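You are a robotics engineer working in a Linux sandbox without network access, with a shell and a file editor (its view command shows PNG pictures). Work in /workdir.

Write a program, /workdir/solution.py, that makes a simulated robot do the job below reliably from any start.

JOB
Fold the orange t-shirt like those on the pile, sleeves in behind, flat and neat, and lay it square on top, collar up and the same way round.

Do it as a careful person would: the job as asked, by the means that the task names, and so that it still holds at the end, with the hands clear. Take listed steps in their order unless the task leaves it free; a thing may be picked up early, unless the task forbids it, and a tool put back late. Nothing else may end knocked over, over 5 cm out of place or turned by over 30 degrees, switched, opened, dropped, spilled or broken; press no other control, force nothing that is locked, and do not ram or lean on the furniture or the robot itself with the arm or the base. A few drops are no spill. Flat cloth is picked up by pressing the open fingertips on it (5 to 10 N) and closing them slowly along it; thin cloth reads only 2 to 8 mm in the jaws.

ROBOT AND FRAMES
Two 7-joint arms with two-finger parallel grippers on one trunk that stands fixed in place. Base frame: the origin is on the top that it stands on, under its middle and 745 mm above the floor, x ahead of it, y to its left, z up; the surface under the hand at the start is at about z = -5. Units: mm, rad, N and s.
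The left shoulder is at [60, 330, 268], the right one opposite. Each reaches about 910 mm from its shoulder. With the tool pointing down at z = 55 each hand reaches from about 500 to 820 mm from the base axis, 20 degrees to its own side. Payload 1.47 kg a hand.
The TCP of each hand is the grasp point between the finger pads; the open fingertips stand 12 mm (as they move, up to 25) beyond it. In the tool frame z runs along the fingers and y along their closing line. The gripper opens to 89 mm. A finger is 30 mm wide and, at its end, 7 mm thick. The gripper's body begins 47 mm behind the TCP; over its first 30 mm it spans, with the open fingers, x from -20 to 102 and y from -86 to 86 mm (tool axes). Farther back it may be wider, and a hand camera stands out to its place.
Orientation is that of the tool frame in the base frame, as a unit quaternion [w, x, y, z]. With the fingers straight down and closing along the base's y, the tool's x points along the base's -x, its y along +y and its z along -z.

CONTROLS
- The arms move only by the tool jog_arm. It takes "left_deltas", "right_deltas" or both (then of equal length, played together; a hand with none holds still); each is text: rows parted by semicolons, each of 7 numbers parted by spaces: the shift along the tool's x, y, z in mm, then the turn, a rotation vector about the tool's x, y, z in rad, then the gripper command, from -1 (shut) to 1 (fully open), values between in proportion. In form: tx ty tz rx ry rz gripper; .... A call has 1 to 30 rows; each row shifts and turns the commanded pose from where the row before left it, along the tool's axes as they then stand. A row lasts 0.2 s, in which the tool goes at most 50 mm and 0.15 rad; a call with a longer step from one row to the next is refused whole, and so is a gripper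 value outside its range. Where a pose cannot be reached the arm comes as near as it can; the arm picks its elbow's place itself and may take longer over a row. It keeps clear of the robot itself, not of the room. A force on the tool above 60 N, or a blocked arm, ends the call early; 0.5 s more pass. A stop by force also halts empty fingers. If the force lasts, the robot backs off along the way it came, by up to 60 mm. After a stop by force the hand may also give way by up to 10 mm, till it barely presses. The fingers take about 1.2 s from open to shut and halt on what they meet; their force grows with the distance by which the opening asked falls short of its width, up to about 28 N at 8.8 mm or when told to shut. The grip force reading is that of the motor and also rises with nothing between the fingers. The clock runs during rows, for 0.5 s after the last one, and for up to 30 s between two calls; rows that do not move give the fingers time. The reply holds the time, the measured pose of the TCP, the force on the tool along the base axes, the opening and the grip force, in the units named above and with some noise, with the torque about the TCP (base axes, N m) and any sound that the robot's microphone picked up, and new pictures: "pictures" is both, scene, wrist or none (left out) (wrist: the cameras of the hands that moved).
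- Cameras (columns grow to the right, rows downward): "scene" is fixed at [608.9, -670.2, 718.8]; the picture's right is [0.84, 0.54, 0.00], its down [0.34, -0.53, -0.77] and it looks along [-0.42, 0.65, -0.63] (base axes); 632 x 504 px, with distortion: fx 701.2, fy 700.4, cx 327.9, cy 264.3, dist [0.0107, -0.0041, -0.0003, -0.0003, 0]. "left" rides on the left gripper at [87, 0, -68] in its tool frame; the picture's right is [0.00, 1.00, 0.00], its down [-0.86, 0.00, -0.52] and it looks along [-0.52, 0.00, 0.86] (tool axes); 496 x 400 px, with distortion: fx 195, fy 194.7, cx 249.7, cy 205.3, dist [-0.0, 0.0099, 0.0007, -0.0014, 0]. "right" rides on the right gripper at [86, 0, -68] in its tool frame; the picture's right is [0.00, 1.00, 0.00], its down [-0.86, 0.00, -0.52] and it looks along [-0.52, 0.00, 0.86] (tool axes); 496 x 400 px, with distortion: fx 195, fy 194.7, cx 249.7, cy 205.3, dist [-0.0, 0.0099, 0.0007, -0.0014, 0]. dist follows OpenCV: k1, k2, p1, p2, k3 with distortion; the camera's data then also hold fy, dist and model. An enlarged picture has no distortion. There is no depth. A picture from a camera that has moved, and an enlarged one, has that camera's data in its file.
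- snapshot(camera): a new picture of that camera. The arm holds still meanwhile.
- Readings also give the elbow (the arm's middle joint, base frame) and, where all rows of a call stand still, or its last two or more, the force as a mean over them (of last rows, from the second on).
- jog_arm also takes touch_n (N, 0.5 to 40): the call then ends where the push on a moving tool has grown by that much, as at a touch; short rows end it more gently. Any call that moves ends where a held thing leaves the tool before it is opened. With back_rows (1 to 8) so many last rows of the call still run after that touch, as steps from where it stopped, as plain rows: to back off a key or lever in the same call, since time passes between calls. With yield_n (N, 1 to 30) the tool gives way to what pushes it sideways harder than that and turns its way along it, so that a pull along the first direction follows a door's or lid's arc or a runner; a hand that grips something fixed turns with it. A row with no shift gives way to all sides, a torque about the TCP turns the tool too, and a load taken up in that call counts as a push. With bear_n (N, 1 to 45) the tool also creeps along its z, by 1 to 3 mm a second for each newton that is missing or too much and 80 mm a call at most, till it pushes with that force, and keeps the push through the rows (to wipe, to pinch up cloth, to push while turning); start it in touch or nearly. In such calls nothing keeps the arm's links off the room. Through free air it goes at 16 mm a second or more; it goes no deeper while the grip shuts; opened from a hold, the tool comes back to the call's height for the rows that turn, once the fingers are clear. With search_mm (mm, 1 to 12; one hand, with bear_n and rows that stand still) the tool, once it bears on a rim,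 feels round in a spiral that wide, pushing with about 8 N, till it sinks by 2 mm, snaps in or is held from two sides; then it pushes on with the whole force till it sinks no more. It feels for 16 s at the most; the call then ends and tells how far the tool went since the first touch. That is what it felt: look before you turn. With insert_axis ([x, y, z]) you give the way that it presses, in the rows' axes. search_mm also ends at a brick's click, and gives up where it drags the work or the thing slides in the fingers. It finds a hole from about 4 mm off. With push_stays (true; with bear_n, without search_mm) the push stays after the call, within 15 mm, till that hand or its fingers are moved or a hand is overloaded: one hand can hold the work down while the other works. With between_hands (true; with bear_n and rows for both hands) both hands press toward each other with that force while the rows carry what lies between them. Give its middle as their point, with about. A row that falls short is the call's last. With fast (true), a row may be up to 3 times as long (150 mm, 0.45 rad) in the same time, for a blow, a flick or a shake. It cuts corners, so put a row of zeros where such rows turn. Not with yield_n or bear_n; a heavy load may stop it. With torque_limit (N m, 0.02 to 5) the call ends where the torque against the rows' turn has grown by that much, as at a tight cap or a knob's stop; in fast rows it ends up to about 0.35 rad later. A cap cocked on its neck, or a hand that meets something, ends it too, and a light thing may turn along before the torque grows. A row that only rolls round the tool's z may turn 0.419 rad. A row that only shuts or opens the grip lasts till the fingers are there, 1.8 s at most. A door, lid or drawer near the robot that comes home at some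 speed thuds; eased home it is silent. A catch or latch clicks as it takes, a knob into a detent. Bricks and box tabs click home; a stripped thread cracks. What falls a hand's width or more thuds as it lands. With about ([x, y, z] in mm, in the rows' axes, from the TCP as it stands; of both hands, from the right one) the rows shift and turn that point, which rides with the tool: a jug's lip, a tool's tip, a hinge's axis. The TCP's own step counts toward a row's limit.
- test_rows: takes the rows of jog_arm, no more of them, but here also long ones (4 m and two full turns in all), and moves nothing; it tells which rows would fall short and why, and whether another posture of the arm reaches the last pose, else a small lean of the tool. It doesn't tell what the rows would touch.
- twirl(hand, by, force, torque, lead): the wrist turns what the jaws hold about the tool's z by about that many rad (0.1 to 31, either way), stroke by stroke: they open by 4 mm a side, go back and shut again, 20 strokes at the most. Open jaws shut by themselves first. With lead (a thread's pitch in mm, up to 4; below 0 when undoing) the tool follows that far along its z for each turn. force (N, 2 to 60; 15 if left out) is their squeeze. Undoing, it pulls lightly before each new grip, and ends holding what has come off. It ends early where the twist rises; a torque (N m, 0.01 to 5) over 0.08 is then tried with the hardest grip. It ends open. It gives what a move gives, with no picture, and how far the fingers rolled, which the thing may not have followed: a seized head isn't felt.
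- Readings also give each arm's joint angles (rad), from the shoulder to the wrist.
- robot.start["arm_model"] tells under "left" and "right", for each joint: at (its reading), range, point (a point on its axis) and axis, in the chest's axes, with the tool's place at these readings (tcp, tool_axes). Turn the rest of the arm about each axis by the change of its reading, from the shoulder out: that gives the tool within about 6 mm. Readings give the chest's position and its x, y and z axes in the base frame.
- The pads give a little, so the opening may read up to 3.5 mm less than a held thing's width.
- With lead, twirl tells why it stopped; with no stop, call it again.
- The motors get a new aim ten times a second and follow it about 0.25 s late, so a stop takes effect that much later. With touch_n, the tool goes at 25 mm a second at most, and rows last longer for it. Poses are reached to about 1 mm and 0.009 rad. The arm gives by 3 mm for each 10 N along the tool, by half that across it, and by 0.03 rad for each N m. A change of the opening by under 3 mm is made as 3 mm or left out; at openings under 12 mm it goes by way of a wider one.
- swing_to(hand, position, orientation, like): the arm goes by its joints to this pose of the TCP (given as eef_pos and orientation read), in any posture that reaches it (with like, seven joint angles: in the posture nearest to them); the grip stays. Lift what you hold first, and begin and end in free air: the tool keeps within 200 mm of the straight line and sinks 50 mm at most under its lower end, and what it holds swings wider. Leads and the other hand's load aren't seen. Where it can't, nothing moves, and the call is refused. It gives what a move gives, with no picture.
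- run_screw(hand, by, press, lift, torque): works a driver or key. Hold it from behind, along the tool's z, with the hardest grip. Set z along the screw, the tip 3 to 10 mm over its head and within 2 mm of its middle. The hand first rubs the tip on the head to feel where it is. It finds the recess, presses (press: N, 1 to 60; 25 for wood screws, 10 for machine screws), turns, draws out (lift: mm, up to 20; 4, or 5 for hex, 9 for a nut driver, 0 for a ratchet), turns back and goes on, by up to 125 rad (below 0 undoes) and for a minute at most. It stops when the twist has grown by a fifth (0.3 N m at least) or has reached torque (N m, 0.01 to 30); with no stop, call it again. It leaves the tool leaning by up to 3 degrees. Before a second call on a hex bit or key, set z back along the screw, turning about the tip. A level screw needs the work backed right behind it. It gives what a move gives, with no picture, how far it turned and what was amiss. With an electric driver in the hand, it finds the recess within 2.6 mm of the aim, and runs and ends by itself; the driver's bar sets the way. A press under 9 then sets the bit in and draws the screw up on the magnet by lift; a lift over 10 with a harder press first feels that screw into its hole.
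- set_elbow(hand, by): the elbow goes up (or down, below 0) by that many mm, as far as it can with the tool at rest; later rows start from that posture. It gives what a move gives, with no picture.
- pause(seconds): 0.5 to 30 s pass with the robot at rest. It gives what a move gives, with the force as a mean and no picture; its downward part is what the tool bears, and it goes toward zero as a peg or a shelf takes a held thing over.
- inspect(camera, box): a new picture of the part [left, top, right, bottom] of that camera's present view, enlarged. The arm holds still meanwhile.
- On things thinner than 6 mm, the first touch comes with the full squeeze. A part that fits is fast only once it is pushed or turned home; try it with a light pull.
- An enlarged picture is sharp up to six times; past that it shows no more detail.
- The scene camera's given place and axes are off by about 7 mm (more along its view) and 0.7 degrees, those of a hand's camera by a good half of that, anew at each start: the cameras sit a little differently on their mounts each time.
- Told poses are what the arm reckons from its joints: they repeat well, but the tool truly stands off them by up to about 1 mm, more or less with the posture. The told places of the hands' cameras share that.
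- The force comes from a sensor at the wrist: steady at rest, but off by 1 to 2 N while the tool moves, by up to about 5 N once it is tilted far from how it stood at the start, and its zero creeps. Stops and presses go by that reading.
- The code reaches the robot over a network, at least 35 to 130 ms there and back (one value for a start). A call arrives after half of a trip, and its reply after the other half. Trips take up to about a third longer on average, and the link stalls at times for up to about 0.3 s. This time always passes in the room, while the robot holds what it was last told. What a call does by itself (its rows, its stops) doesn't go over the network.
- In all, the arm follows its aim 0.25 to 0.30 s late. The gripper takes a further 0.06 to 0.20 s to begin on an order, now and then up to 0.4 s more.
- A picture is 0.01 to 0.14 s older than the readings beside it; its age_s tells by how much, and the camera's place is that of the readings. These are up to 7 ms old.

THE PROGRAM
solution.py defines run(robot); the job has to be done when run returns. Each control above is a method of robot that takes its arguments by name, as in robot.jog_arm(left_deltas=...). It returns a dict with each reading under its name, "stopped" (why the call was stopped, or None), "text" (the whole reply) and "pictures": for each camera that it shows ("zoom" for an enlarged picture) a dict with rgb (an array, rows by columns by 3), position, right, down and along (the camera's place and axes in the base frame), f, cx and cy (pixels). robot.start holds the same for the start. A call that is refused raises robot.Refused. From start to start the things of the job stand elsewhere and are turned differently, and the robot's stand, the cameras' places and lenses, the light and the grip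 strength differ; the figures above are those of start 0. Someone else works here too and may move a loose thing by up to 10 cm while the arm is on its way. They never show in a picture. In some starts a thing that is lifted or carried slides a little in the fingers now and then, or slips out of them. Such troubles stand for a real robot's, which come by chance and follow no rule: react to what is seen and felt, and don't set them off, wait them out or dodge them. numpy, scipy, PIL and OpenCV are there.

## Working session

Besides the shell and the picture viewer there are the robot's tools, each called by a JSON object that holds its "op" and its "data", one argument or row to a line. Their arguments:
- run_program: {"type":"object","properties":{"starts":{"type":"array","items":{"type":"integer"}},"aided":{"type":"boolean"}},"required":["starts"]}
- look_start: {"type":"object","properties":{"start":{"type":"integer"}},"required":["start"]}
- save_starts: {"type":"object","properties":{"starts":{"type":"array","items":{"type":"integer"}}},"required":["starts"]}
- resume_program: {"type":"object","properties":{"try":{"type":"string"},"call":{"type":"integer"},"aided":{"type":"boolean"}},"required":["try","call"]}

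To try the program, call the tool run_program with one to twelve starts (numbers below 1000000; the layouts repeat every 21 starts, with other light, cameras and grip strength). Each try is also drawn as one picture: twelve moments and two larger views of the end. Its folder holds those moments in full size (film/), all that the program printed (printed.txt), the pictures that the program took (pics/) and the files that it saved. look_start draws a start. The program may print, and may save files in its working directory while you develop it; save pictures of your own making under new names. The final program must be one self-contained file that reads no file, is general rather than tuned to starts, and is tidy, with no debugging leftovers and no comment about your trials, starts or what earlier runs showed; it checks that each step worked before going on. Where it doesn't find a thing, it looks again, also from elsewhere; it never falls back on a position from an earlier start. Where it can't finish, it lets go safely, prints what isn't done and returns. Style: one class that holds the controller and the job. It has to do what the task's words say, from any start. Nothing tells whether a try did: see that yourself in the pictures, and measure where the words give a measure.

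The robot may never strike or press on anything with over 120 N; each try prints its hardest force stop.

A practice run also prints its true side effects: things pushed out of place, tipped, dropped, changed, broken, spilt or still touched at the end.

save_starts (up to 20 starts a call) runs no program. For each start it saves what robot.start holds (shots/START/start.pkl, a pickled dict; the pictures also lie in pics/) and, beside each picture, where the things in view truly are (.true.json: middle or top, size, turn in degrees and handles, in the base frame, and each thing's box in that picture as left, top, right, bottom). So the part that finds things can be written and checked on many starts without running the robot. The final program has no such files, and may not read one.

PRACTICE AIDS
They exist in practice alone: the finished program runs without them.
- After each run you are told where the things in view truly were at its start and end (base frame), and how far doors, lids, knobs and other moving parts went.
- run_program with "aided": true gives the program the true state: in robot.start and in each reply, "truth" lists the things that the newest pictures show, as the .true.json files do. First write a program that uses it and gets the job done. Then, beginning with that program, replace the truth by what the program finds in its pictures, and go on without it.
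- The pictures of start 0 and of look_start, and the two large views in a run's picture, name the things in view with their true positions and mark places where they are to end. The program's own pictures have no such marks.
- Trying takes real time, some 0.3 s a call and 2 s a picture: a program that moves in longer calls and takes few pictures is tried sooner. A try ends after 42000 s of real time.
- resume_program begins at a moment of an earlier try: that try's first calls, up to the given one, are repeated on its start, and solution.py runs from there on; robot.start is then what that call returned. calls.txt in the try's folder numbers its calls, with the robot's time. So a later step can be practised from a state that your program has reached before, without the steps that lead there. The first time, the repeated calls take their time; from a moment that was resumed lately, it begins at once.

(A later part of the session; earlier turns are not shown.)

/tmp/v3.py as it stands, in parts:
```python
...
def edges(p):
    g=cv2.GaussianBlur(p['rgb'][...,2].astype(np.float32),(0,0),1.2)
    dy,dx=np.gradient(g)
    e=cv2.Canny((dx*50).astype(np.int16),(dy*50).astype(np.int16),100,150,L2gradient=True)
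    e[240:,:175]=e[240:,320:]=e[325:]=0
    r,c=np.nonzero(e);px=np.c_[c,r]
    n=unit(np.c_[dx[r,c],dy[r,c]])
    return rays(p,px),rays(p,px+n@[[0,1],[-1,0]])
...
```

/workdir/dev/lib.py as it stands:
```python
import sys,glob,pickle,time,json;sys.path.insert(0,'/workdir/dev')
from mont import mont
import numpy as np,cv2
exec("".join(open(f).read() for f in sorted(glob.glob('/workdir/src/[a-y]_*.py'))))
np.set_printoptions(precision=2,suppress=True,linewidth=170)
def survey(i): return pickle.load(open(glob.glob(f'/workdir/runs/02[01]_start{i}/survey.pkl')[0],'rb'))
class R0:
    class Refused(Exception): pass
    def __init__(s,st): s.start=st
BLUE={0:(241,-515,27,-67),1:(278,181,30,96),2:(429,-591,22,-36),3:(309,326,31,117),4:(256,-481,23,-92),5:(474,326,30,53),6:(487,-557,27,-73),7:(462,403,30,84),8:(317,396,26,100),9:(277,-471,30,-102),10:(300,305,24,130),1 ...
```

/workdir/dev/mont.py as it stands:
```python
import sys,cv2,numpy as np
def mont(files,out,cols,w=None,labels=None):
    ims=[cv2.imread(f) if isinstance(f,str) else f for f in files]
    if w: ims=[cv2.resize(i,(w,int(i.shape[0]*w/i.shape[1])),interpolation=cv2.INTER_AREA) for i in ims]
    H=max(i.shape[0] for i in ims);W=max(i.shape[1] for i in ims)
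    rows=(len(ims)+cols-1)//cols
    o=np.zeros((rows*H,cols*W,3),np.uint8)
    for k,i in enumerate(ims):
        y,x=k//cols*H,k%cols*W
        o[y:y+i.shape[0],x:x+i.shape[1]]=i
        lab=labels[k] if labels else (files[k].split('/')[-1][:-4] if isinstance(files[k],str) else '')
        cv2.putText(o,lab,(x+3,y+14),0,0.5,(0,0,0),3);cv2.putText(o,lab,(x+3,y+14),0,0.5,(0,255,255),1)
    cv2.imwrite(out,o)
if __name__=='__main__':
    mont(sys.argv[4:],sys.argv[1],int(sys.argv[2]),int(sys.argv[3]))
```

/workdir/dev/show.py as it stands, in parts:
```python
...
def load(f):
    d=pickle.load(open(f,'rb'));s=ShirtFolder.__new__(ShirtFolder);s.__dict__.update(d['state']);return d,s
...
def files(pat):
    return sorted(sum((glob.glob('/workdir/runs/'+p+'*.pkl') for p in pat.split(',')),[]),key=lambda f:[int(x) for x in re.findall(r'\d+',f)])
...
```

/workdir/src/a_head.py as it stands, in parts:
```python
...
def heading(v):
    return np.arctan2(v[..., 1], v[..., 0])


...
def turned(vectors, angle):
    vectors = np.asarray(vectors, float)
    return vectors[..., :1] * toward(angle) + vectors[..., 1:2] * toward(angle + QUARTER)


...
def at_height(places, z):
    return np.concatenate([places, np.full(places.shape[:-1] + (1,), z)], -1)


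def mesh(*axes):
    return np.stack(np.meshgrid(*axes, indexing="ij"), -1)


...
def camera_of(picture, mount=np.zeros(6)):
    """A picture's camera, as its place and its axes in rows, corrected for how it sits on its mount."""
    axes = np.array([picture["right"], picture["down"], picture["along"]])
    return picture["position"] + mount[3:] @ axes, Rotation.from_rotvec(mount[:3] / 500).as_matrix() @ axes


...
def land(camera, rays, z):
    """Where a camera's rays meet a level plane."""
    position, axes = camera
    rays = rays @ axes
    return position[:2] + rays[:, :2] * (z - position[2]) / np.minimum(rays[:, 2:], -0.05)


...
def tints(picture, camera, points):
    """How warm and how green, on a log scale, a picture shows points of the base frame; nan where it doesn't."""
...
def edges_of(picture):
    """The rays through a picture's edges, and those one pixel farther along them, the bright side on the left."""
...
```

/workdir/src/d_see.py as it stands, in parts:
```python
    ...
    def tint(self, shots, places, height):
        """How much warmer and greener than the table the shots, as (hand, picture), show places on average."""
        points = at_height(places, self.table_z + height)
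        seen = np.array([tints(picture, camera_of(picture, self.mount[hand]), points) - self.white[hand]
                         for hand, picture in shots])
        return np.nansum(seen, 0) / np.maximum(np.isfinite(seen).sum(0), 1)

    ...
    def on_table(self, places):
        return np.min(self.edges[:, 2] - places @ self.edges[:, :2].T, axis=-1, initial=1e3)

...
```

```bash
cd /workdir && sed -n 300,600p src/e_job.py; cat src/z_dev.py src/final_tail.txt; cat dev/build.sh dev/final.sh dev/exp.py
```

```text
        self.state = [self.read_state(hand) for hand in HANDS]
        self.read_room(shots)
        self.pile_height = self.touch(self.pile[:2], 90, 10)
        self.see_pile()
        self.way_back = [self.pile]

    def slide_pile(self, goal):
        """Pushes the pile to a frame, unless it stands there. Each push goes nearly square to one of its sides."""
        for _ in range(5):
            start, load, stacked = self.pile, to_frame(self.pile, self.shirt), self.on_pile(centroid(self.shirt))
            shift = to_frame(start, goal[:2])
            length = np.abs(shift).max()
            if length < 20:
                return
            shift = np.where(np.abs(shift) < length, np.clip(shift, -length / 4, length / 4), shift)
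            turn = np.clip(wrap(goal[2] - start[2]), -length / 500, length / 500)
            end = np.r_[to_base(start, shift), start[2] + turn]
            (hand, track), = self.reach_for(self.plan_push(start, end)).items()
            self.move({hand: self.kept_clear(hand, track[1:])}, step=20)
            self.pile = end
            if stacked:
                self.see_shirt(to_base(end, load), self.floor(end) + 10)
                guess = end + np.r_[centroid(self.shirt) - to_base(end, centroid(load)), 0]
                self.pile = fit_points(load, self.shirt, guess)
            else:
                self.see_pile()
        raise RuntimeError("the pile does not slide to where it should stand")

    def slide_aside(self, berth):
        """Slides the pile to another frame, and notes from where, to slide it back in the end."""
        if norm(berth - self.pile) > 1:
            self.way_back.append(self.pile)
            self.slide_pile(berth)

    def make_room(self):
        """Slides the pile along if it leaves too little room for folding, or if a hand can't reach it."""
        def crowding(frames):
            room = outside_box(to_frame(berths[:, None, None], to_base(frames[:, None], needed)), self.pile_half)
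            return costs[:, None] + cramp(room - 20).sum(2)

        needed = np.vstack([along_outline(SHIRT, 45), SHIRT * (0.5, 0.3) + (100, 0), PAST_HEM])
        berths, costs = self.berths()
        bare_table = self.with_pile(self.pile + (1e4, 0, 0))
        _, site = bare_table.folding_site(lay_by_hem, lambda frames: crowding(frames).min(0))
        self.slide_aside(berths[crowding(site[None]).argmin()])

    def lies_as(self, folds, slack=32):
        """Whether the shirt, as last seen, has the outline of one with so many folds. If so, its frame is kept."""
        shape = self.shape(folds)
        body = shape[np.abs(shape[:, 1]) < HEM[1] + 3]
        guess = self.frame + np.r_[centroid(self.shirt) - to_base(self.frame, centroid(shape)), 0]
        frame = fit_points(body[self.on_table(to_base(guess, body)) > 15], self.shirt, guess)
        body = to_base(frame, body)
        missing = -depth_in(self.shirt, body[self.on_table(body) > 5]).min()
        surplus = -depth_in(shape, to_frame(frame, self.shirt[::2])).min()
        if missing > slack or surplus > (28, 65, 65, 30)[folds]:
            return False
        self.frame = frame
        return True

    def ready_to_fold(self):
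        """Whether the flat shirt lies on its face, where the arms have room for all the folds."""
        plans = (self.assign([self.next_fold(folds, self.shape(folds), self.frame)], 0.8)[0] for folds in range(3))
        return not self.face_up and all(room > -5 for _, room, _ in plans)

    def lies_smooth(self):
        """Whether the flat shirt shows its full width and both sleeves, and so hides no pleat."""
        return self.lies_as(0, 22) and np.outer(SIDES, to_frame(self.frame, self.shirt)[:, 1]).max(1).min() > 175

    def best_tip(self):
        """The place and the inward heading of the shirt's most jutting tip that a hand gets at."""
        middle, tips = centroid(self.shirt), corners_of(self.shirt)
        inward = heading(middle - tips)
        spots = tips + np.where(self.to_pile(tips) < 15, 45, 12)[:, None] * toward(inward)
        plans = self.assign([self.footed(np.array(pinch(*grip, 28))[:, None]) for grip in zip(spots, inward)], 2.5)
        best = np.argmax(norm(tips - middle) - [cramp(plan[1] + 15) for plan in plans])
        return spots[best], inward[best]

    def trail_out(self, site):
        """Draws the heap out by a tip. Returns its two ends, the one that was held first."""
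        (spot, inward), ends = self.best_tip(), np.array([(440, 0), (10, 0)])
        tests = [self.trial(lambda frame: hang_by_ends(to_base(frame, ends), SHORT_DRAW, site), 2.0),
                 self.trial(partial(trail, spot, inward), 2.5)]
        footprint = np.array([(-20, 0), (40, 100), (300, 70), (480, 0), (300, -70), (40, -100)])
        _, lane = self.site(footprint, [ends], tests, site[2] + QUARTER)
        self.move(self.take_hold(trail(spot, inward, lane), 2.5))
        self.see_shirt(to_base(lane, box((250, 140)) + (230, 0)))
        held = outermost(self.shirt, toward(lane[2]))
        return [held, self.shirt[np.argmax(norm(self.shirt - held))]]

    def hang(self, job, leeway, shakes):
        """Lifts the shirt as a job says, shakes it so many times where it hangs highest, and lays it down."""
        tracks = self.take_hold(job, leeway)
        self.move({hand: track[:-7] for hand, track in tracks.items()})
        if shakes:
            self.move({hand: [track[-8] - way((0, 0), 70, 0), track[-8]] * shakes for hand, track in tracks.items()},
                      step=130, turn=0.38, fast=True)
        self.move({hand: track[-7:] for hand, track in tracks.items()})

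    def hanging_site(self, draw, onward, spots=None, known=()):
        """The best place to lay the shirt after it has hung by two spots; if none are given, they lie near it."""
        tips = np.array([(draw + 10, 225), (draw + 10, -225)])
        arrival = self.trial(lambda at: hang_by_ends(to_base(at, tips) if spots is None else spots, draw, at), 2.2)
        if known and arrival(known)[0] < 20:
            return known[0]
        return self.staging_site(box((draw / 2, 190)) + (draw / 2, 0), tips, arrival, onward, known)[1]

    def free_hem(self, onward, ends=None):
        """Hangs the shirt by two ends, if need be those of the heap, and then by others, till the hem falls free."""
        known = []
        if ends is None:
            known = [self.hanging_site(SHORT_DRAW, onward)]
            ends = self.trail_out(known[0])
        for exchanged in (1, 0, 1, 0, 1):
            draw, shakes = (SHORT_DRAW, 0) if known else (LONG_DRAW, 3)
            spots = np.array([end + 10 * unit(self.shirt[norm(self.shirt - end) < 40].mean(0) - end) for end in ends])
            site, known = self.hanging_site(draw, onward, spots, known), []
            self.hang(hang_by_ends(spots, draw, site), 2.5, shakes)
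            self.see_shirt(to_base(site, [(-10, 200), (draw + 50, 260), (draw + 50, -260), (-10, -200)]))
            if hem := find_hem(self.shirt):
                # Laid down by its sleeves, the shirt has its collar flopped over the emblem.
                self.face_up |= np.cos(hem[0][2] - site[2]) > 0.8
                return
            ends = [outermost(self.shirt, toward(site[2] + 1.1 * side)) for side in SIDES]
            ends[exchanged] = outermost(self.shirt, -toward(site[2]))
        raise RuntimeError("the hem does not come free")

    def sound_ends(self):
        """Two ends of a shirt that lies out with a part doubled over: both sleeves, or those of its better side."""
        sleeves = np.array([outermost(self.shirt, toward(self.frame[2] + 1.2 * side)) for side in SIDES])
        better = np.argmax(norm(sleeves - centroid(self.shirt)))
        if self.random.random() < 0.5:
            sleeves[1 - better] = outermost(self.shirt, toward(self.frame[2] + 2.4 * SIDES[better]))
        return sleeves

    def turn_over(self, hem, onward, onward_cost, leeway):
        """Lifts the shirt by its hem, shakes the sleeves down and lays it out: face down if it can, else face up."""
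        cost, flip = np.inf, True
        if self.face_up:
            cost, site = self.folding_site(partial(hang_by_hem, *hem, flip=True), self.departure, [onward])
        if cost > onward_cost + 50:
            arrival = self.trial(partial(hang_by_hem, *hem, flip=not self.face_up), leeway)
            detour, stage = self.staging_site(SHIRT, CORNERS + (LENGTH + 50, 0), arrival, onward)
            if cost > onward_cost + detour + 20:
                site, flip = stage, not self.face_up
        self.hang(hang_by_hem(*hem, site, flip), leeway, 3)
        self.frame = site
        self.see_shirt(to_base(site, SHIRT))

    def spread(self):
        """Brings the shirt to lie flat on its face, and once more if it then lies rumpled.

        Where hanging it by the hem doesn't help, it takes other ends.
        """
        cost, onward = self.folding_site(lay_by_hem, self.departure)
        self.see_shirt(self.shirt, 8)
        failures = doubled = rumpled = 0
        for _ in range(14):
            hem = failures < 2 and doubled < 2 and find_hem(self.shirt)
            if hem and self.attempt(self.turn_over, hem, onward, cost, 1 + 1.5 * failures):
                failures, doubled = 0, 0 if self.lies_as(0) else doubled + 1 + (area(self.shirt) < 0.85 * area(SHIRT))
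                if not doubled and self.ready_to_fold():
                    if rumpled or self.lies_smooth():
                        return
                    rumpled += 1
            elif not hem and self.attempt(self.free_hem, onward, self.sound_ends() if doubled else None):
                failures = doubled = 0
            else:
                failures, doubled = failures + 1 if hem else 0, 0
                self.see_shirt(self.shirt, 8)
        raise RuntimeError("the shirt does not come to lie flat on its face")

    def fold_once(self, job):
        self.move(self.take_hold(job, 0.8), step=35)

    def fold(self):
        """Folds both sides in about the collar, tucks in what sticks out, and folds the collar down on the hem."""
        folds = tucks = 0
        for _ in range(10):
            if folds < 2:
                self.frame[2] += 0.7 * find_collar(to_frame(self.frame, self.shirt)) / LENGTH
            outline, side = to_frame(self.frame, self.shirt), SIDES[folds - 1]
            tip = outline[np.argmax(np.abs(outline[:, 1]))] if folds == 2 else outermost(outline, (0, side))
            if tucks < 2 * folds and abs(tip[1]) > self.crease() + 14:
                job, goal, tucks = placed(self.frame, tuck(tip, np.sign(tip[1]) * self.crease())), folds, tucks + 1
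            else:
                job, goal = self.next_fold(folds, outline, self.frame), folds + 1
            goal = goal if self.attempt(self.fold_once, job) else folds
            self.see_shirt(to_base(self.frame, self.shape(goal)), (4, 8, 8, 14)[goal])
            if self.lies_as(folds + 1):
                folds += 1
            elif not self.lies_as(folds):
                break
            if folds == 3:
                return
        raise RuntimeError("a fold did not come out neatly")

    def packet(self):
        """The frame of the folded shirt, heading toward its collar.

        It must be square and of the pile's size, with some slack until it is pulled taut and patted on the pile.
        """
        packet, half = fit_box(self.shirt, self.frame[2] + np.pi)
        outline = to_frame(packet, self.shirt)
        oversize = np.ptp(outline, axis=0) - np.ptp(self.pile_shape, axis=0) - 4
        jut, lack = outside_box(outline, half).max(), -depth_in(outline, self.pile_shape).min()
        slack = 0 if self.on_pile(packet[:2]) else 4
        if not self.face_up or max(np.abs(oversize).max() - 21, jut - 15, lack - 24) > slack:
            raise RuntimeError("the folded shirt is out of shape")
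        self.frame[2] = packet[2] - np.pi
        return packet

    def shift(self, plan):
        """Scoops the folded shirt up, moves it as planned, and leaves once the fingers have opened."""
        tracks = {hand: self.kept_clear(hand, track, 0.41) for hand, track in self.reach_for(plan).items()}
        self.move({hand: [*subdivide(track[1:4], 4), track[4]] for hand, track in tracks.items()})
        if not all(map(self.holds, tracks)):
            raise RuntimeError("the fingers did not catch the folded shirt")
        self.move({hand: track[5:-3] for hand, track in tracks.items()}, step=32)
        self.command(self.robot.pause, seconds=0.5)
        self.move({hand: track[-3:] for hand, track in tracks.items()}, step=25)

    def pat(self):
        """Pats the folded shirt flat on the pile."""
        (hand, track), = self.reach_for(self.assign([placed(self.pile, pats(self.pile_height))], 1.0)[0]).items()
        self.move({hand: self.kept_clear(hand, track)}, step=20)

    def see_packet(self, frame):
        """Looks at the folded shirt, which should lie in a frame, and at what shows of the pile under it."""
        cells, warmth = self.see_shirt(to_base(frame, box(self.pile_half + 10)), self.floor(frame) + 10)
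        rim = outline_of(cells, (warmth > 0.45) | (warmth < -0.3))
        bare = to_frame(self.pile, rim[depth_in(self.shirt, rim) < -8])
        if self.floor(centroid(self.shirt)) != self.floor(frame):
            self.see_shirt(self.shirt, self.floor(centroid(self.shirt)) + 10)
        elif self.floor(frame) and len(bare) > 30:
            back = fit_points(bare, self.pile_shape, np.zeros(3))
            self.pile = np.r_[to_base(self.pile, to_frame(back, np.zeros(2))), self.pile[2] - back[2]]

    def stack(self):
        """Lays the folded shirt on the pile and pats it flat, and lays it anew while it doesn't lie square."""
        packet = self.packet()
        self.see_pile()
        if self.landing_cost(self.pile) > 35:
            berths, costs = self.berths()
            self.attempt(self.slide_aside, berths[costs.argmin()])
        for patience in range(6):
            outline = to_frame(packet, self.shirt)
            plan, goal = self.best_carry(packet, outline), self.pile
            if (plan[1] < 0 or plan[0] > 50 * (1 + patience)) and not self.on_pile(packet[:2]):
                cost, detour, stop = self.best_drag(packet, outline)
                if cost < plan[0] or plan[1] < -8:
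                    plan, goal = detour, stop
            if self.attempt(self.shift, plan):
                packet, self.frame[2] = goal, goal[2] + np.pi
            self.see_packet(packet)
            if self.on_pile(centroid(self.shirt)) and self.attempt(self.pat):
                self.see_packet(self.pile)
            packet, outline = self.packet(), to_frame(self.pile, self.shirt)
            off = np.abs([extreme(outline, 0) - extreme(self.pile_shape, 0) for extreme in (np.min, np.max)]).max()
            if off < 22 and abs(wrap(packet[2] - self.pile[2])) < 0.15:
                return
        raise RuntimeError("the folded shirt does not come to lie square on the pile")

    def fold_and_stack(self):
        self.spread()
        self.fold()
        self.stack()

    def do_job(self):
        if not any(self.attempt(self.get_ready) for _ in range(3)):
            print("Not done: the shirt and the pile could not both be found, so nothing is folded.")
            return
        self.attempt(self.make_room)
        stacked = any(self.attempt(self.fold_and_stack) for _ in range(ROUNDS))
        for frame in reversed(self.way_back):
            any(self.attempt(self.slide_pile, frame) for _ in range(2))
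        if norm(self.pile[:2] - self.way_back[0][:2]) > 45:
            print("Not done: the pile is not back in its place.")
        if stacked:
            print("The orange shirt lies folded on the pile.")
        else:
            print("Not done: the orange shirt does not lie neatly folded on the pile.")


import pickle, os, sys, time, glob, traceback, json
class Tap:
    """counts and logs calls"""
    def __init__(s, robot):
        s.r = robot; s.start = robot.start; s.Refused = robot.Refused; s.n = 0; s.last = robot.start; s.t0 = time.time()
        s.out = open("log.txt", "w")
    def log(s, m): print(f"#{s.n} [{time.time()-s.t0:.0f}s t={s.last.get('t')}] {m}", file=s.out, flush=True)
    def __getattr__(s, name):
        def call(**kw):
            who = "<".join(f.name for f in traceback.extract_stack()[-2:-9:-1] if f.name not in ("command", "logged", "attempt"))[:40]
            s.n += 1
            try: r = getattr(s.r, name)(**kw)
            except s.Refused as e: s.log(f"REFUSED {name} {e}"); raise
            s.last = r
            if "left_joint angles" in r:
                f = lambda v: " ".join(f"{x:.0f}" for x in v)
                sh = [x[x.find("("):] for x in r["text"].split("\n") if "out of reach" in x]
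                s.log(f"  {who} {'STOP '+r['stopped'] if r['stopped'] else ''} " + " | ".join(f"{f(r[h+'_eef_pos'])} o={r[h+'_opening']} F={f(r[h+'_contact_force'])} q={' '.join(f'{x:.1f}' for x in r[h+'_joint angles'])}" for h in NAMES) + (f" SHORT {sh}" if sh else ""))
            return r
        return call
def tstr(r):
    for t in r.get("truth", []):
        if t["name"].startswith("orange"):
            return f"own={np.array(t['own_corners']).astype(int).tolist()} neck={np.array(t['neck']).astype(int).tolist()} open={t['lies_open']} top={t['top_z']}"
class Dev(ShirtFolder):
    k = 0
    def look(s, places, height=4.0, *a, **kw):
        out = super().look(places, height, *a, **kw); r = s.robot.last
        name = next(f.name for f in traceback.extract_stack()[-2::-1] if f.name not in ("see_shirt", "look"))
        s.k += 1; hand = min(HANDS, key=lambda h: norm(s.read_pose(h)[0] - r["pictures"]["zoom"]["position"]))
        pickle.dump(dict(pic=r["pictures"]["zoom"], truth=r.get("truth"), hand=hand, places=places, height=height, n=s.robot.n, t=r.get("t"),
                         state={k: v for k, v in s.__dict__.items() if k not in ("robot", "lens")}), open(f"{s.k:02d}_{name}.pkl", "wb"))
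        s.robot.log(f"LOOK {s.k:02d}_{name} z={s.table_z:.1f} {tstr(r)}")
        return out
    def read_room(s, shots):
        super().read_room(shots); s.robot.log(f"WALLS {[(round(float(heading(w)), 1), int(w[2])) for w in s.walls]}")
    def reach_for(s, plan):
        s.robot.log(f"HOLD room={plan[1]:.0f} cost={plan[0]:.0f} " + " ".join(f"{h}:{np.round(v[0,:2]).tolist()} yaw={v[0,3]:.1f} tilt={norm(v[0,4:6]):.2f},{norm(v[-1,4:6]):.2f} j3={v[0,7]:.1f}" for h, v in plan[2].items()))
        return super().reach_for(plan)
    def site(s, *a):
        t0 = time.time(); out = super().site(*a); s.lastsite = out[1]
        s.robot.log(f"SITE {sys._getframe(1).f_code.co_name} cost={out[0]:.0f} {out[1].round(2)} {time.time()-t0:.0f}s"); return out
    def slide_pile(s, goal):
        s.robot.log(f"SLIDE {s.pile.round(2)} to {goal.round(2)}")
        try: super().slide_pile(goal)
        finally: s.robot.log(f"SLID {(s.pile - goal).round(2)}")
    def packet(s):
        p, h = fit_box(s.shirt, s.frame[2] + np.pi); q, o, ps = to_frame(p, s.shirt), to_frame(s.pile, s.shirt), s.pile_shape
        s.robot.log(f"PACKET {to_frame(s.pile, p[:2]).round()} {wrap(p[2] - s.pile[2]):.2f} over {(np.ptp(q, axis=0) - np.ptp(ps, axis=0)).round()} jut {outside_box(q, h).max():.0f} lack {-depth_in(q, ps).min():.0f} edges {np.r_[o.max(0) - ps.max(0), o.min(0) - ps.min(0)].round()}")
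        return super().packet()
    def swing(s, hand, w):
        t = s.robot.last.get("t"); ok = super().swing(hand, w); d = np.abs(s.read(hand, "joint angles") - s.posture(hand, w)).max()
        if ok and d > 0.1: s.robot.log(f"POSTURE off by {d:.2f} wanted {s.posture(hand, w).round(1)}")
        return ok
    def command(s, control, **kw):
        try: super().command(control, **kw)
        finally:
            B = [s.body(h, s.read(h, "joint angles"), s.state[h][6]) for h in HANDS]; r = [B[0][1], B[1][1], room_between(B[0][0], B[1][0])]
            if min(r) < 0: s.robot.log(f"TIGHT {np.round(r)}")
    def lies_as(s, folds, *a):
        L = {}
        def prof(frame, event, arg):
            if event == "return" and frame.f_code.co_name == "lies_as": L.update(frame.f_locals)
        sys.setprofile(prof)
        try: ok = super().lies_as(folds, *a)
        finally: sys.setprofile(None)
        s.robot.log(f"LIES {folds} {ok} miss={L['missing']:.0f} sur={L['surplus']:.0f} up={s.face_up} {L['frame'].round(2)}")
        return ok
    def attempt(s, step, *a):
        def logged(*a):
            try: step(*a)
            except RuntimeError as e: s.robot.log(f"TROUBLE {step.__name__}: {e}"); raise
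        logged.__name__ = step.__name__
        if time.time() - s.robot.t0 > LIMIT: raise TimeoutError("dev limit")
        return super().attempt(logged, *a)
LIMIT = 4200
def run(robot):
    tap = Tap(robot); n = int(os.getcwd().split("start")[-1])
    try:
        if robot.start["t"] == 0: s = Exp(tap); s.vary(n); s.do_job()
        else:
            d = pickle.load(open(glob.glob(f"/workdir/runs/{RESUME[n]}*.pkl")[0], "rb"))
            s = Exp.__new__(Exp); s.__dict__.update(d["state"]); s.robot = tap; tap.n = d["n"]
            s.lens = [pickle.load(open("/workdir/shots/0/start.pkl", "rb"))["pictures"][h] for h in NAMES]
            s.resumed(n)
    except Exception as e:
        tap.log("FAILED " + traceback.format_exc()); print("failed:", repr(e)[:150])


def run(robot):
    ShirtFolder(robot).do_job()
#!/bin/bash
cd /workdir; cat src/[a-y]_*.py src/z_dev.py dev/exp.py > solution.py; python3 -m py_compile solution.py; rm -rf __pycache__
#!/bin/bash
cd /workdir; cat src/[a-y]_*.py src/final_tail.txt > solution.py; python3 -m py_compile solution.py; rm -rf __pycache__
RESUME = {}; LIMIT = 9000
class Exp(Dev):
    def vary(s, n): pass
```

```bash
cd /workdir && for d in runs/080*; do echo $d; grep WALLS $d/log.txt; done; cat dev/walls.py; cat /tmp/w2.py
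```

```text
runs/080_start63000
#5 [18s t=13.8] WALLS [(0.2, 700), (-1.4, 988)]
#10 [42s t=28.4] WALLS [(0.2, 700), (-1.4, 988)]
runs/080_start63002
#5 [21s t=13.5] WALLS [(0.7, 533), (-0.8, 1014)]
#10 [40s t=28.6] WALLS [(0.7, 533), (-0.8, 1015)]
runs/080_start63005
#5 [25s t=14.0] WALLS [(0.7, 962), (2.3, 404)]
#10 [46s t=30.2] WALLS [(0.7, 962), (2.3, 403)]
runs/080_start63006
#5 [21s t=14.2] WALLS [(0.7, 533), (-0.9, 1044)]
#10 [41s t=29.0] WALLS [(0.7, 533), (-0.9, 1044)]
runs/080_start63011
#5 [24s t=14.1] WALLS [(1.4, 931), (3.0, 234)]
#10 [44s t=29.1] WALLS [(1.4, 931), (3.0, 233)]
runs/080_start63012
#5 [23s t=14.0] WALLS [(1.5, 554), (3.1, 261)]
#11 [53s t=33.0] WALLS [(1.5, 554), (3.1, 261)]
runs/080_start63014
#5 [21s t=13.6] WALLS [(1.0, 946), (2.6, 363)]
#10 [40s t=28.6] WALLS [(1.0, 946), (2.6, 363)]
runs/080_start63015
#5 [22s t=14.2] WALLS [(0.8, 538), (-0.8, 919)]
#10 [48s t=28.7] WALLS [(0.8, 537), (-0.8, 919)]
runs/080_start63016
#5 [21s t=14.0] WALLS [(-1.6, 897), (-0.0, 683)]
#10 [39s t=28.5] WALLS [(-1.6, 897), (-0.0, 683)]
runs/080_start63017
#5 [22s t=13.9] WALLS [(0.2, 703), (-1.4, 861)]
#10 [49s t=29.4] WALLS [(0.2, 704), (-1.4, 861)]
runs/080_start63018
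#5 [19s t=14.4] WALLS [(-0.2, 712)]
#10 [42s t=29.3] WALLS [(-0.2, 713)]
runs/080_start63019
#5 [17s t=13.0] WALLS [(1.5, 633), (3.0, 267)]
#11 [45s t=31.4] WALLS [(1.5, 633), (3.0, 267)]
import sys;sys.path.insert(0,'/workdir/dev')
from show import *
def shots_of(run):
    out=[]
    for f in sorted(glob.glob(run+'/pics/*_left.png')+glob.glob(run+'/pics/*_right.png'))[:10]:
        j=json.load(open(f[:-3]+'json'));j=j.get('camera',j) if isinstance(j.get('camera'),dict) else j
        p={k:(np.array(v) if isinstance(v,list) else v) for k,v in j.items()};p['rgb']=cv2.imread(f)[...,::-1].copy();out.append((int('right' in f.split('/')[-1]),p))
    return out
if __name__=='__main__':
  rows=[]
  for f in files('06[0-9]*/01_,07[0-9]*/01_,08*/01_'):
    d,s=load(f);run=f.rsplit('/',1)[0];n=int(run.split('start')[1]);sh=shots_of(run)
    if len(sh)<10: continue
    r=[]
    for side,edge in enumerate(s.edges):
        span=np.linspace(-s.edges[side-1,2],s.edges[side-3,2],40)
        t=s.tint(sh,turned(mesh(edge[2]+np.arange(40,140,10),span),heading(edge)),0);seen=(t!=0).any(-1)
        r.append((wrap(heading(edge),.4),f"{heading(edge):4.1f}: g{np.mean(t[...,1]-t[...,0]/2>.07):.2f} w{np.mean(t[...,0]>.2):.2f} s{seen.mean():.2f} med({np.median(t[seen][:,0]):5.2f},{np.median(t[seen][:,1]):5.2f})"))
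    rows.append((n%21,run[14:],' | '.join(x[1] for x in sorted(r))))
  for r in sorted(rows): print(r[0],r[1].replace('_start',' ').ljust(10),r[2])
import sys;sys.path.insert(0,'/workdir/dev')
from walls import *
import warnings;warnings.simplefilter('ignore')
R=[];done=set()
for f in files('0[4-9][0-9]*/01_')[::-1]:
    run=f.rsplit('/',1)[0];n=int(run.split('start')[1])
    if n in done: continue
    try: d,s=load(f);sh=shots_of(run);assert len(sh)==10 and len(s.edges)==4 and s.white.shape==(2,2)
    except Exception: continue
    done.add(n)
    for side,edge in enumerate(s.edges):
        span=np.linspace(-s.edges[side-1,2],s.edges[side-3,2],40)
        t=s.tint(sh,turned(mesh(edge[2]+np.arange(40,140,10),span),heading(edge)),0);seen=(t!=0).any(-1);g=(t[...,1]-t[...,0]/2)[seen]
        R.append((np.median(g),np.mean(g>.07),seen.mean(),np.mean(t[seen][:,0]>.2),n,n%21,heading(edge),edge[2]))
R=np.array(R);print(len(done));np.save('/tmp/R.npy',R)
print(R[np.isnan(R[:,0])]);R=R[~np.isnan(R[:,0])];R=R[np.argsort(R[:,0])];print(R[(R[:,0]>.015)&(R[:,0]<.125)]);print(R[(R[:,2]<.3)])
```

```bash
cd /workdir && ls runs/080_start63018/pics | head -30; cat dev/show.py; cat > /tmp/m.py <<'E'
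import cv2,glob,numpy as np,sys
fs=sorted(glob.glob(sys.argv[1]+'/pics/*_left.png')+glob.glob(sys.argv[1]+'/pics/*_right.png'))[:12]
ims=[cv2.putText(cv2.imread(f),f.split('/')[-1],(5,20),0,.6,(0,0,255),2) for f in fs]
while len(ims)%4: ims.append(ims[0]*0)
cv2.imwrite('/workdir/dev/m.png',np.vstack([np.hstack(ims[i:i+4]) for i in range(0,len(ims),4)]))
E
python3 /tmp/m.py runs/080_start63018
```

```text
000_left.json
000_left.png
000_right.json
000_right.png
000_scene.json
000_scene.png
001_left.json
001_left.png
001_right.json
001_right.png
002_left.json
002_left.png
002_right.json
002_right.png
004_left.json
004_left.png
004_right.json
004_right.png
005_left.json
005_left.png
005_right.json
005_right.png
007_left.json
007_left.png
007_right.json
007_right.png
024_zoom.json
024_zoom.png
027_zoom.json
027_zoom.png
"""python3 dev/show.py 'glob' cols size : top-down views of saved looks"""
import sys;sys.path.insert(0,'/workdir/dev')
from lib import *
import re
def load(f):
    d=pickle.load(open(f,'rb'));s=ShirtFolder.__new__(ShirtFolder);s.__dict__.update(d['state']);return d,s
def top(f,size=380,half=None,ang=0,centre=None,height=None):
    d,s=load(f);pl=d['places'];c=(pl.min(0)+pl.max(0))/2 if centre is None else centre
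    half=half or np.abs(pl-c).max()+40
    ax=np.linspace(half,-half,size);P=c+turned(mesh(ax,ax),ang)
    cam=camera_of(d['pic'],s.mount[d['hand']])
    px=pixels_of(d['pic'],(at_height(P,s.table_z+(d['height'] if height is None else height))-cam[0])@cam[1].T).astype(np.float32)
    im=cv2.remap(np.ascontiguousarray(d['pic']['rgb'][...,::-1]),px,None,cv2.INTER_LINEAR)
    def topx(p): return ((half-turned(np.asarray(p,float)-c,-ang))[:,::-1]*(size-1)/2/half).round().astype(np.int32)
    cv2.line(im,(5,size-5),(5+int(100*size/2/half),size-5),(255,0,0),2)
    return im,topx,d,s
def files(pat):
    return sorted(sum((glob.glob('/workdir/runs/'+p+'*.pkl') for p in pat.split(',')),[]),key=lambda f:[int(x) for x in re.findall(r'\d+',f)])
def label(f): return re.sub(r'.*start(\d+)/(.*).pkl',r'\1 \2',f)
if __name__=='__main__':
    F=files(sys.argv[1]);size=int(sys.argv[3]);half=float(sys.argv[4]) if len(sys.argv)>4 else None
    mont([top(f,size,half)[0] for f in F],'/workdir/dev/m.png',int(sys.argv[2]),labels=[label(f) for f in F])
```

View /workdir/dev/m.png

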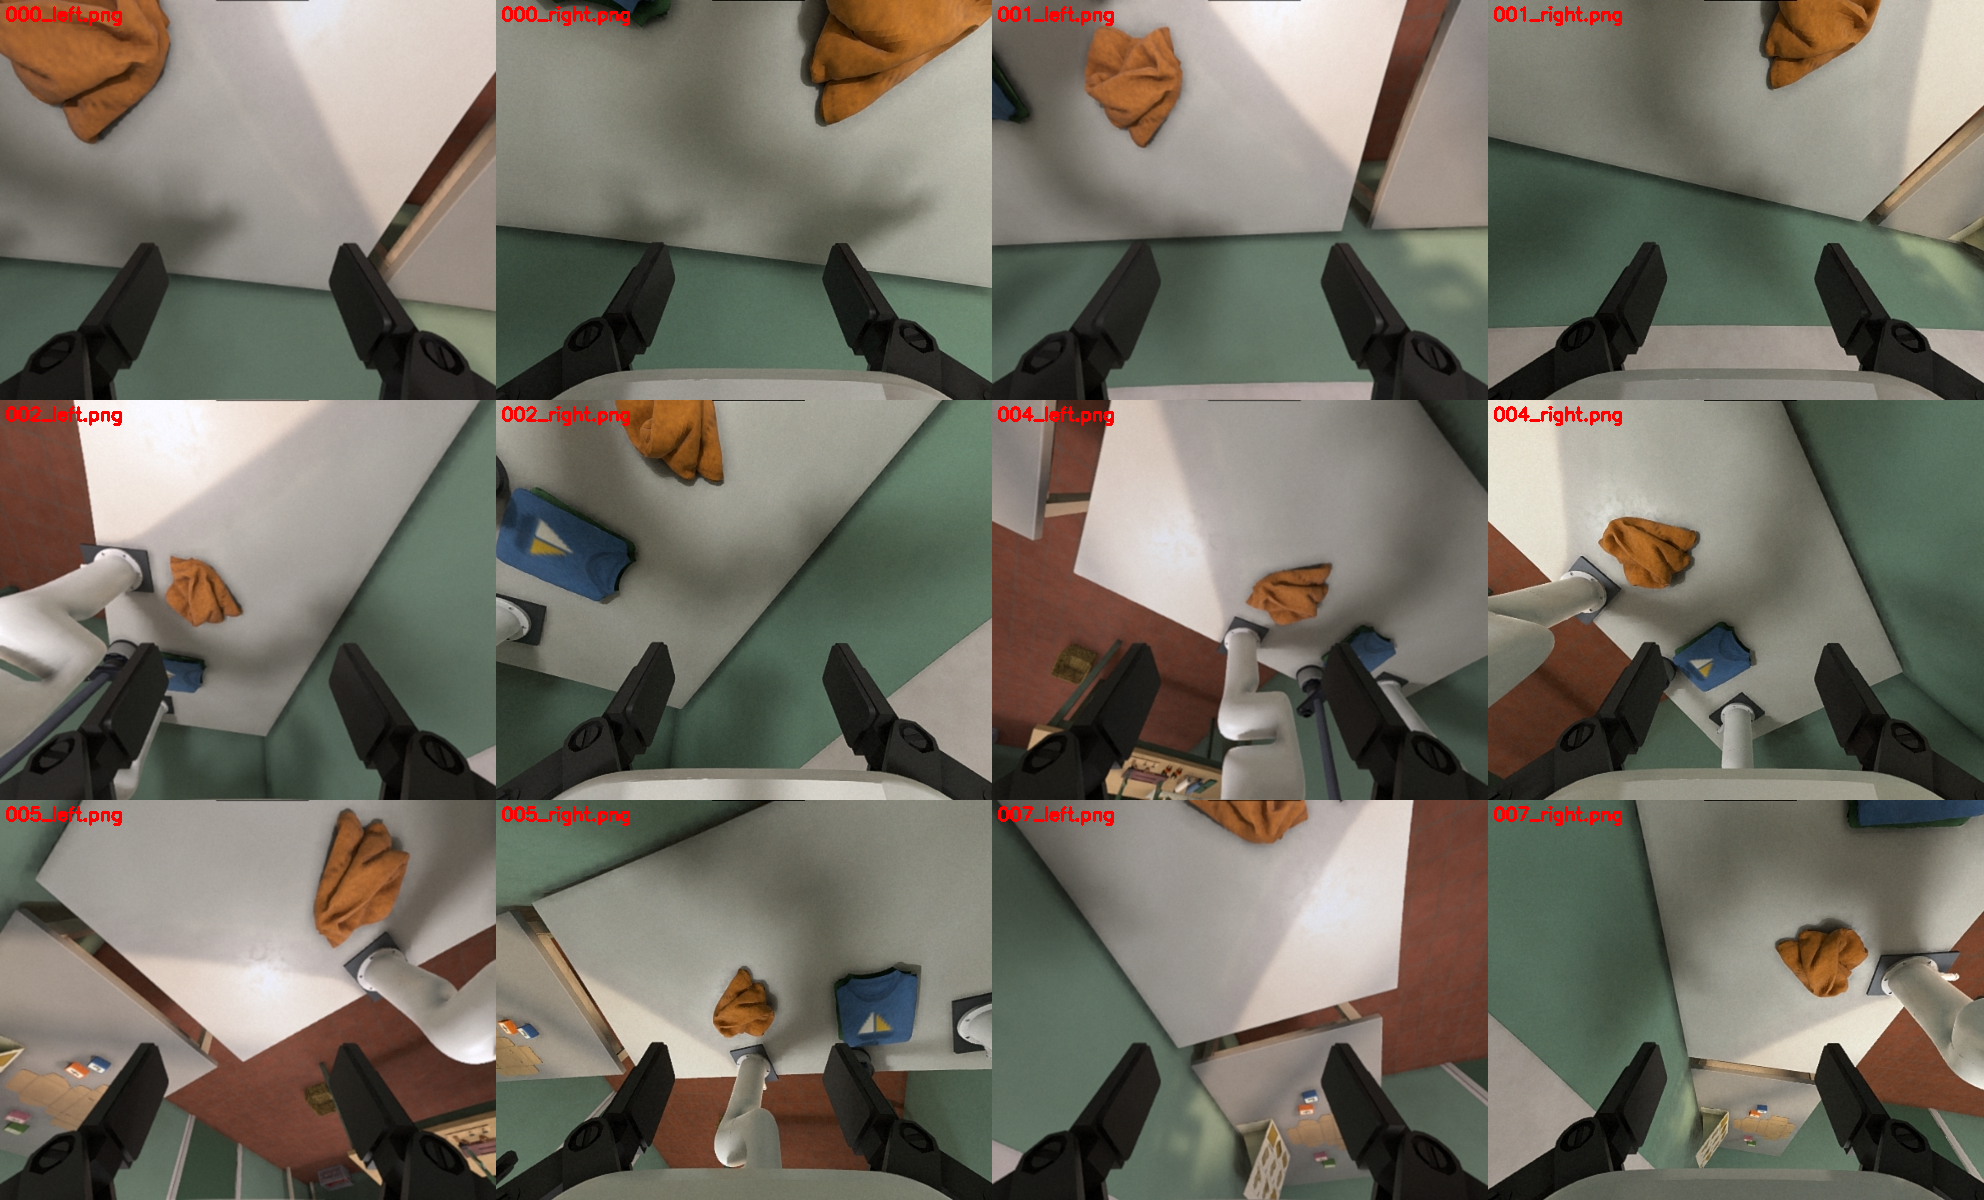

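```bash
cd /workdir && cat > /tmp/w3.py <<'E'
import sys;sys.path.insert(0,'/workdir/dev')
from walls import *
import warnings;warnings.simplefilter('ignore')
def shots_n(run,k):
    out=[]
    for f in sorted(glob.glob(run+'/pics/*_left.png')+glob.glob(run+'/pics/*_right.png'))[:k]:
        j=json.load(open(f[:-3]+'json'));j=j.get('camera',j) if isinstance(j.get('camera'),dict) else j
        p={k:(np.array(v) if isinstance(v,list) else v) for k,v in j.items()};p['rgb']=cv2.imread(f)[...,::-1].copy();out.append((int('right' in f.split('/')[-1]),p))
    return out
R=[];done=set()
for f in files('0[4-9][0-9]*/01_')[::-1]:
    run=f.rsplit('/',1)[0];n=int(run.split('start')[1])
    if n in done: continue
    try: d,s=load(f);sh=shots_n(run,12 if n>60000 else 10);assert len(sh)>=10 and len(s.edges)==4 and s.white.shape==(2,2)
    except Exception: continue
    done.add(n)
    for side,edge in enumerate(s.edges):
        span=np.linspace(-s.edges[side-1,2],s.edges[side-3,2],40)
        pts=at_height(turned(mesh(edge[2]+np.arange(20,240,10),span),heading(edge)),s.table_z)
        seen=np.array([tints(p,camera_of(p,s.mount[h]),pts)-s.white[h] for h,p in sh])
        R.append((n,side,heading(edge),edge[2],seen))
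pickle.dump(R,open('/tmp/R3.pkl','wb'));print(len(done))
E
python3 /tmp/w3.py
cat > /tmp/w4.py <<'E'
import pickle,numpy as np,warnings;warnings.simplefilter('ignore');np.set_printoptions(suppress=True,precision=3,linewidth=200)
R=pickle.load(open('/tmp/R3.pkl','rb'));O=[]
for n,side,h,d,seen in R:
    t=np.nanmean(seen[:,2:12],0);ok=np.isfinite(t[...,0]);t=t[ok];g=t@(-.5,1)
    a=seen[:,2:12];a=a[np.isfinite(a[...,0])];ga=a@(-.5,1)
    O.append((n,n%21,h,d,ok.mean(),np.median(g),np.mean(g>.07),np.mean(g>.04),np.mean(g<-.1),np.mean(g),np.mean(ga>.05),np.mean(ga<-.1),np.mean(ga)))
O=np.array(O);O=O[np.argsort(O[:,9])]
print('n lay head dist seen med f07 f04 fred mean | f05 fred mean')
k=np.searchsorted(O[:,9],0.02);print(O[k-22:k+22]);print(len(O),k);print(O[np.isnan(O[:,9])])
E
python3 /tmp/w4.py
```

```text
96
n lay head dist seen med f07 f04 fred mean | f05 fred mean
[[63016.       16.        3.103    86.552     0.902    -0.028     0.235     0.385     0.399    -0.04      0.37      0.362    -0.06 ]
 [  249.       18.        1.407   886.102     1.        0.018     0.11      0.207     0.265    -0.039     0.137     0.261    -0.05 ]
 [63012.       12.       -1.611   816.957     1.        0.012     0.105     0.172     0.228    -0.038     0.113     0.293    -0.071]
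 [63017.       17.        1.765   510.212     0.762    -0.015     0.007     0.046     0.141    -0.037     0.04      0.13     -0.037]
 [  203.       14.       -2.114   429.968     0.807    -0.013     0.077     0.087     0.133    -0.036     0.055     0.264    -0.081]
 [63016.       16.        1.532   470.326     0.557    -0.002     0.036     0.072     0.179    -0.035     0.112     0.141    -0.019]
 [  161.       14.       -2.121   422.942     0.568     0.002     0.115     0.203     0.15     -0.03      0.105     0.291    -0.085]
 [  225.       15.        2.342   243.794     0.328    -0.035     0.        0.        0.       -0.03      0.        0.       -0.03 ]
 [42008.        8.       -1.757   523.44      0.93      0.009     0.003     0.073     0.156    -0.029     0.024     0.188    -0.052]
 [  195.        6.        2.282   325.801     0.693     0.018     0.072     0.256     0.188    -0.028     0.263     0.137    -0.006]
 [  199.       10.       -1.364   827.928     1.        0.033     0.172     0.4       0.233    -0.026     0.262     0.179    -0.022]
 [  224.       14.       -2.12    429.604     0.74      0.009     0.071     0.209     0.122    -0.025     0.1       0.201    -0.058]
 [  147.        0.        1.738   383.915     0.525     0.011     0.024     0.114     0.152    -0.025     0.067     0.19     -0.037]
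 [  153.        6.        2.279   314.515     0.007    -0.022     0.        0.        0.       -0.021     0.        0.       -0.021]
 [63002.        2.        2.293   358.157     0.77      0.002     0.019     0.12      0.133    -0.016     0.146     0.158    -0.012]
 [21002.        2.        2.299   360.879     0.278     0.008     0.        0.063     0.081    -0.015     0.027     0.081    -0.015]
 [21017.       17.        1.764   506.934     0.86      0.007     0.009     0.049     0.064    -0.014     0.016     0.089    -0.023]
 [21006.        6.        2.289   321.598     0.198    -0.005     0.        0.        0.       -0.013     0.        0.       -0.013]
 [63015.       15.        2.333   248.423     0.472    -0.006     0.        0.        0.005    -0.006     0.        0.004    -0.005]
 [21023.        2.        2.292   257.196     0.448    -0.003     0.        0.        0.       -0.002     0.        0.       -0.002]
 [63011.       11.       -1.751   440.489     0.79      0.027     0.085     0.282     0.12      0.004     0.18      0.083     0.011]
 [  236.        5.       -2.455   267.493     0.54      0.01      0.        0.032     0.        0.008     0.        0.        0.008]
 [  212.        2.        2.287   283.934     0.077     0.026     0.        0.161     0.        0.024     0.032     0.        0.024]
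 [63005.        5.       -2.451   246.993     0.868     0.032     0.        0.265     0.003     0.027     0.116     0.01      0.025]
 [63018.       18.       -1.738   347.496     0.422     0.019     0.112     0.136     0.        0.03      0.091     0.        0.026]
 [42015.       15.        2.337   270.777     0.693     0.023     0.282     0.415     0.        0.038     0.42      0.        0.038]
 [21005.        5.       -2.442   254.28      0.955     0.049     0.        0.738     0.005     0.043     0.445     0.008     0.045]
 [  215.        5.       -2.441   250.77      0.925     0.048     0.059     0.754     0.        0.045     0.495     0.009     0.047]
 [  236.        5.        2.257   401.431     0.917     0.127     0.635     0.651     0.        0.08      0.679     0.        0.084]
 [  171.        3.        3.059   265.879     0.792     0.085     0.549     0.76      0.003     0.09      0.694     0.003     0.108]
 [  150.        3.        3.062   266.619     0.745     0.109     0.624     0.631     0.        0.092     0.724     0.        0.115]
 [  234.        3.        3.063   266.997     0.772     0.118     0.615     0.638     0.        0.094     0.699     0.001     0.12 ]
 [42003.        3.        3.059   268.118     0.75      0.125     0.633     0.74      0.        0.097     0.768     0.        0.119]
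 [  213.        3.        3.06    271.842     0.703     0.124     0.644     0.658     0.        0.098     0.731     0.        0.132]
 [21018.       18.       -1.735   467.64      0.83      0.125     0.762     0.804     0.        0.098     0.886     0.        0.111]
 [63019.       19.        3.033   252.307     0.682     0.145     0.623     0.736     0.        0.099     0.589     0.        0.088]
 [  152.        5.        2.259   396.937     0.815     0.155     0.663     0.69      0.        0.104     0.723     0.        0.114]
 [  217.        7.        2.972   223.78      0.84      0.134     0.619     0.634     0.        0.105     0.617     0.        0.113]
 [  176.        8.        2.963   223.071     0.76      0.134     0.691     0.724     0.        0.106     0.687     0.        0.114]
 [  232.        1.        1.51    552.452     0.873     0.127     0.848     0.854     0.        0.106     0.922     0.        0.118]
 [  201.       12.        3.1     247.878     0.47      0.145     0.739     0.755     0.        0.107     0.721     0.        0.118]
 [  173.        5.        2.261   394.862     0.858     0.168     0.644     0.659     0.        0.108     0.684     0.001     0.114]
 [21012.       12.        3.1     247.083     0.44      0.12      0.92      0.932     0.        0.11      0.95      0.        0.117]
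 [  232.        1.        3.081   213.863     0.775     0.118     0.913     1.        0.        0.112     0.875     0.        0.11 ]]
384 186
[[237.      6.      2.289 319.536   0.        nan     nan     nan     nan     nan     nan     nan     nan]]
```

```bash
cd /workdir && cat dev/lib.py | head -30; cat > /tmp/w5.py <<'E'
import sys;sys.path.insert(0,'/workdir/dev')
from walls import *
import warnings;warnings.simplefilter('ignore')
def shots_n(run,k):
    out=[]
    for f in sorted(glob.glob(run+'/pics/*_left.png')+glob.glob(run+'/pics/*_right.png'))[:k]:
        j=json.load(open(f[:-3]+'json'));j=j.get('camera',j) if isinstance(j.get('camera'),dict) else j
        p={k:(np.array(v) if isinstance(v,list) else v) for k,v in j.items()};p['rgb']=cv2.imread(f)[...,::-1].copy();out.append((int('right' in f.split('/')[-1]),p))
    return out
if __name__=='__main__':
  ims=[]
  for pat in sys.argv[1].split(','):
    f=files(pat+'/01_')[0];d,s=load(f);sh=shots_n(f.rsplit('/',1)[0],12 if '630' in pat else 10)
    im=np.zeros((900,900,3),np.uint8)
    P=np.array([200,0])+mesh(*[np.linspace(-1125,1125,900)]*2)
    t=s.tint(sh,P,0);g=t@(-.5,1);im[...,1]=np.clip(g*700,0,150);im[...,2]=np.clip(-g*400,0,150)
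    for i,(h,p) in enumerate(sh):
        e=edges_of(p);pts=land(camera_of(p),e[0],s.table_z);q=((pts-(200,0)+1125)/2.5).astype(int);q=q[((q>=0)&(q<900)).all(1)]
        im[q[:,0],q[:,1]]=(255,255,255) if h else (255,200,0)
    im[np.abs(s.on_table(P))<2]=(0,255,255);ims.append(im)
    print(pat,s.edges[:,2],s.edges[:2,2]+s.edges[2:,2])
  cv2.imwrite('/workdir/dev/m.png',np.hstack(ims))
E
python3 /tmp/w5.py '080_start63018,*start21023'
python3 - <<'E'
import pickle,numpy as np
R=pickle.load(open('/tmp/R3.pkl','rb'))
rows=[]
for i in range(0,len(R),4):
    d=[r[3] for r in R[i:i+4]];rows.append((R[i][0]%21,R[i][0],sorted([int(d[0]+d[2]),int(d[1]+d[3])])))
for l in range(21): print(l,[(r[1],*r[2]) for r in sorted(rows) if r[0]==l])
E
```

```text
import sys,glob,pickle,time,json;sys.path.insert(0,'/workdir/dev')
from mont import mont
import numpy as np,cv2
exec("".join(open(f).read() for f in sorted(glob.glob('/workdir/src/[a-y]_*.py'))))
np.set_printoptions(precision=2,suppress=True,linewidth=170)
def survey(i): return pickle.load(open(glob.glob(f'/workdir/runs/02[01]_start{i}/survey.pkl')[0],'rb'))
class R0:
    class Refused(Exception): pass
    def __init__(s,st): s.start=st
BLUE={0:(241,-515,27,-67),1:(278,181,30,96),2:(429,-591,22,-36),3:(309,326,31,117),4:(256,-481,23,-92),5:(474,326,30,53),6:(487,-557,27,-73),7:(462,403,30,84),8:(317,396,26,100),9:(277,-471,30,-102),10:(300,305,24,130),11:(349,539,29,96),12:(238,121,28,92),13:(351,439,22,99),14:(394,403,24,75),15:(443,-270,31,-24),16:(62,-570,25,-103),17:(369,-346,23,-97),18:(178,-85,22,-98),19:(286,157,27,116)}
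080_start63018 [886.59  57.2  347.5  698.16] [1234.08  755.36]
*start21023 [519.47 257.2  236.93 997.93] [ 756.39 1255.12]
0 [(147, 759, 1360), (189, 757, 1362), (21000, 756, 1355), (63000, 753, 1352)]
1 [(148, 757, 1357), (169, 753, 1351), (190, 754, 1352), (211, 758, 1356), (232, 754, 1350), (42001, 755, 1354)]
2 [(170, 756, 1357), (191, 757, 1358), (212, 752, 1280), (233, 759, 1362), (21002, 759, 1362), (21023, 756, 1255), (42002, 756, 1357), (63002, 756, 1358)]
3 [(150, 756, 1355), (171, 755, 1355), (192, 754, 1352), (213, 760, 1362), (234, 757, 1357), (42003, 757, 1358)]
4 [(151, 756, 1356), (42004, 757, 1356)]
5 [(152, 767, 1381), (173, 761, 1368), (194, 759, 1375), (215, 760, 1199), (236, 769, 1219), (21005, 760, 1200), (63005, 758, 1194)]
6 [(153, 756, 1345), (195, 757, 1358), (216, 756, 1355), (237, 754, 1348), (21006, 755, 1354), (63006, 757, 1363)]
7 [(154, 756, 1356), (217, 756, 1355), (21007, 756, 1356)]
8 [(176, 755, 1354), (197, 756, 1355), (42008, 756, 1358)]
9 [(156, 756, 1357), (21009, 754, 1355), (42009, 756, 1355)]
10 [(157, 757, 1355), (178, 757, 1358), (199, 758, 1354), (241, 756, 1352), (42010, 755, 1354)]
11 [(42011, 757, 1356), (63011, 756, 1357)]
12 [(159, 759, 1359), (180, 755, 1353), (201, 760, 1359), (222, 759, 1357), (243, 753, 1350), (21012, 759, 1361), (63012, 757, 1355)]
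13 [(21013, 755, 1353)]
14 [(161, 756, 1352), (182, 756, 1356), (203, 758, 1358), (224, 760, 1362), (245, 758, 1358), (42014, 757, 1270), (63014, 761, 1365)]
15 [(183, 758, 1362), (225, 755, 1147), (246, 758, 1361), (42015, 757, 1176), (63015, 758, 1152)]
16 [(184, 757, 1358), (205, 757, 1356), (226, 758, 1358), (247, 757, 1356), (42016, 757, 1358), (63016, 754, 1352)]
17 [(21017, 755, 1354), (63017, 755, 1356)]
18 [(165, 756, 1356), (186, 754, 1354), (207, 754, 1354), (228, 755, 1355), (249, 755, 1357), (21018, 754, 1353), (63018, 755, 1234)]
19 [(187, 757, 1356), (229, 758, 1353), (250, 753, 1351), (21019, 758, 1360), (63019, 759, 1361)]
20 [(20, 758, 1356)]
```

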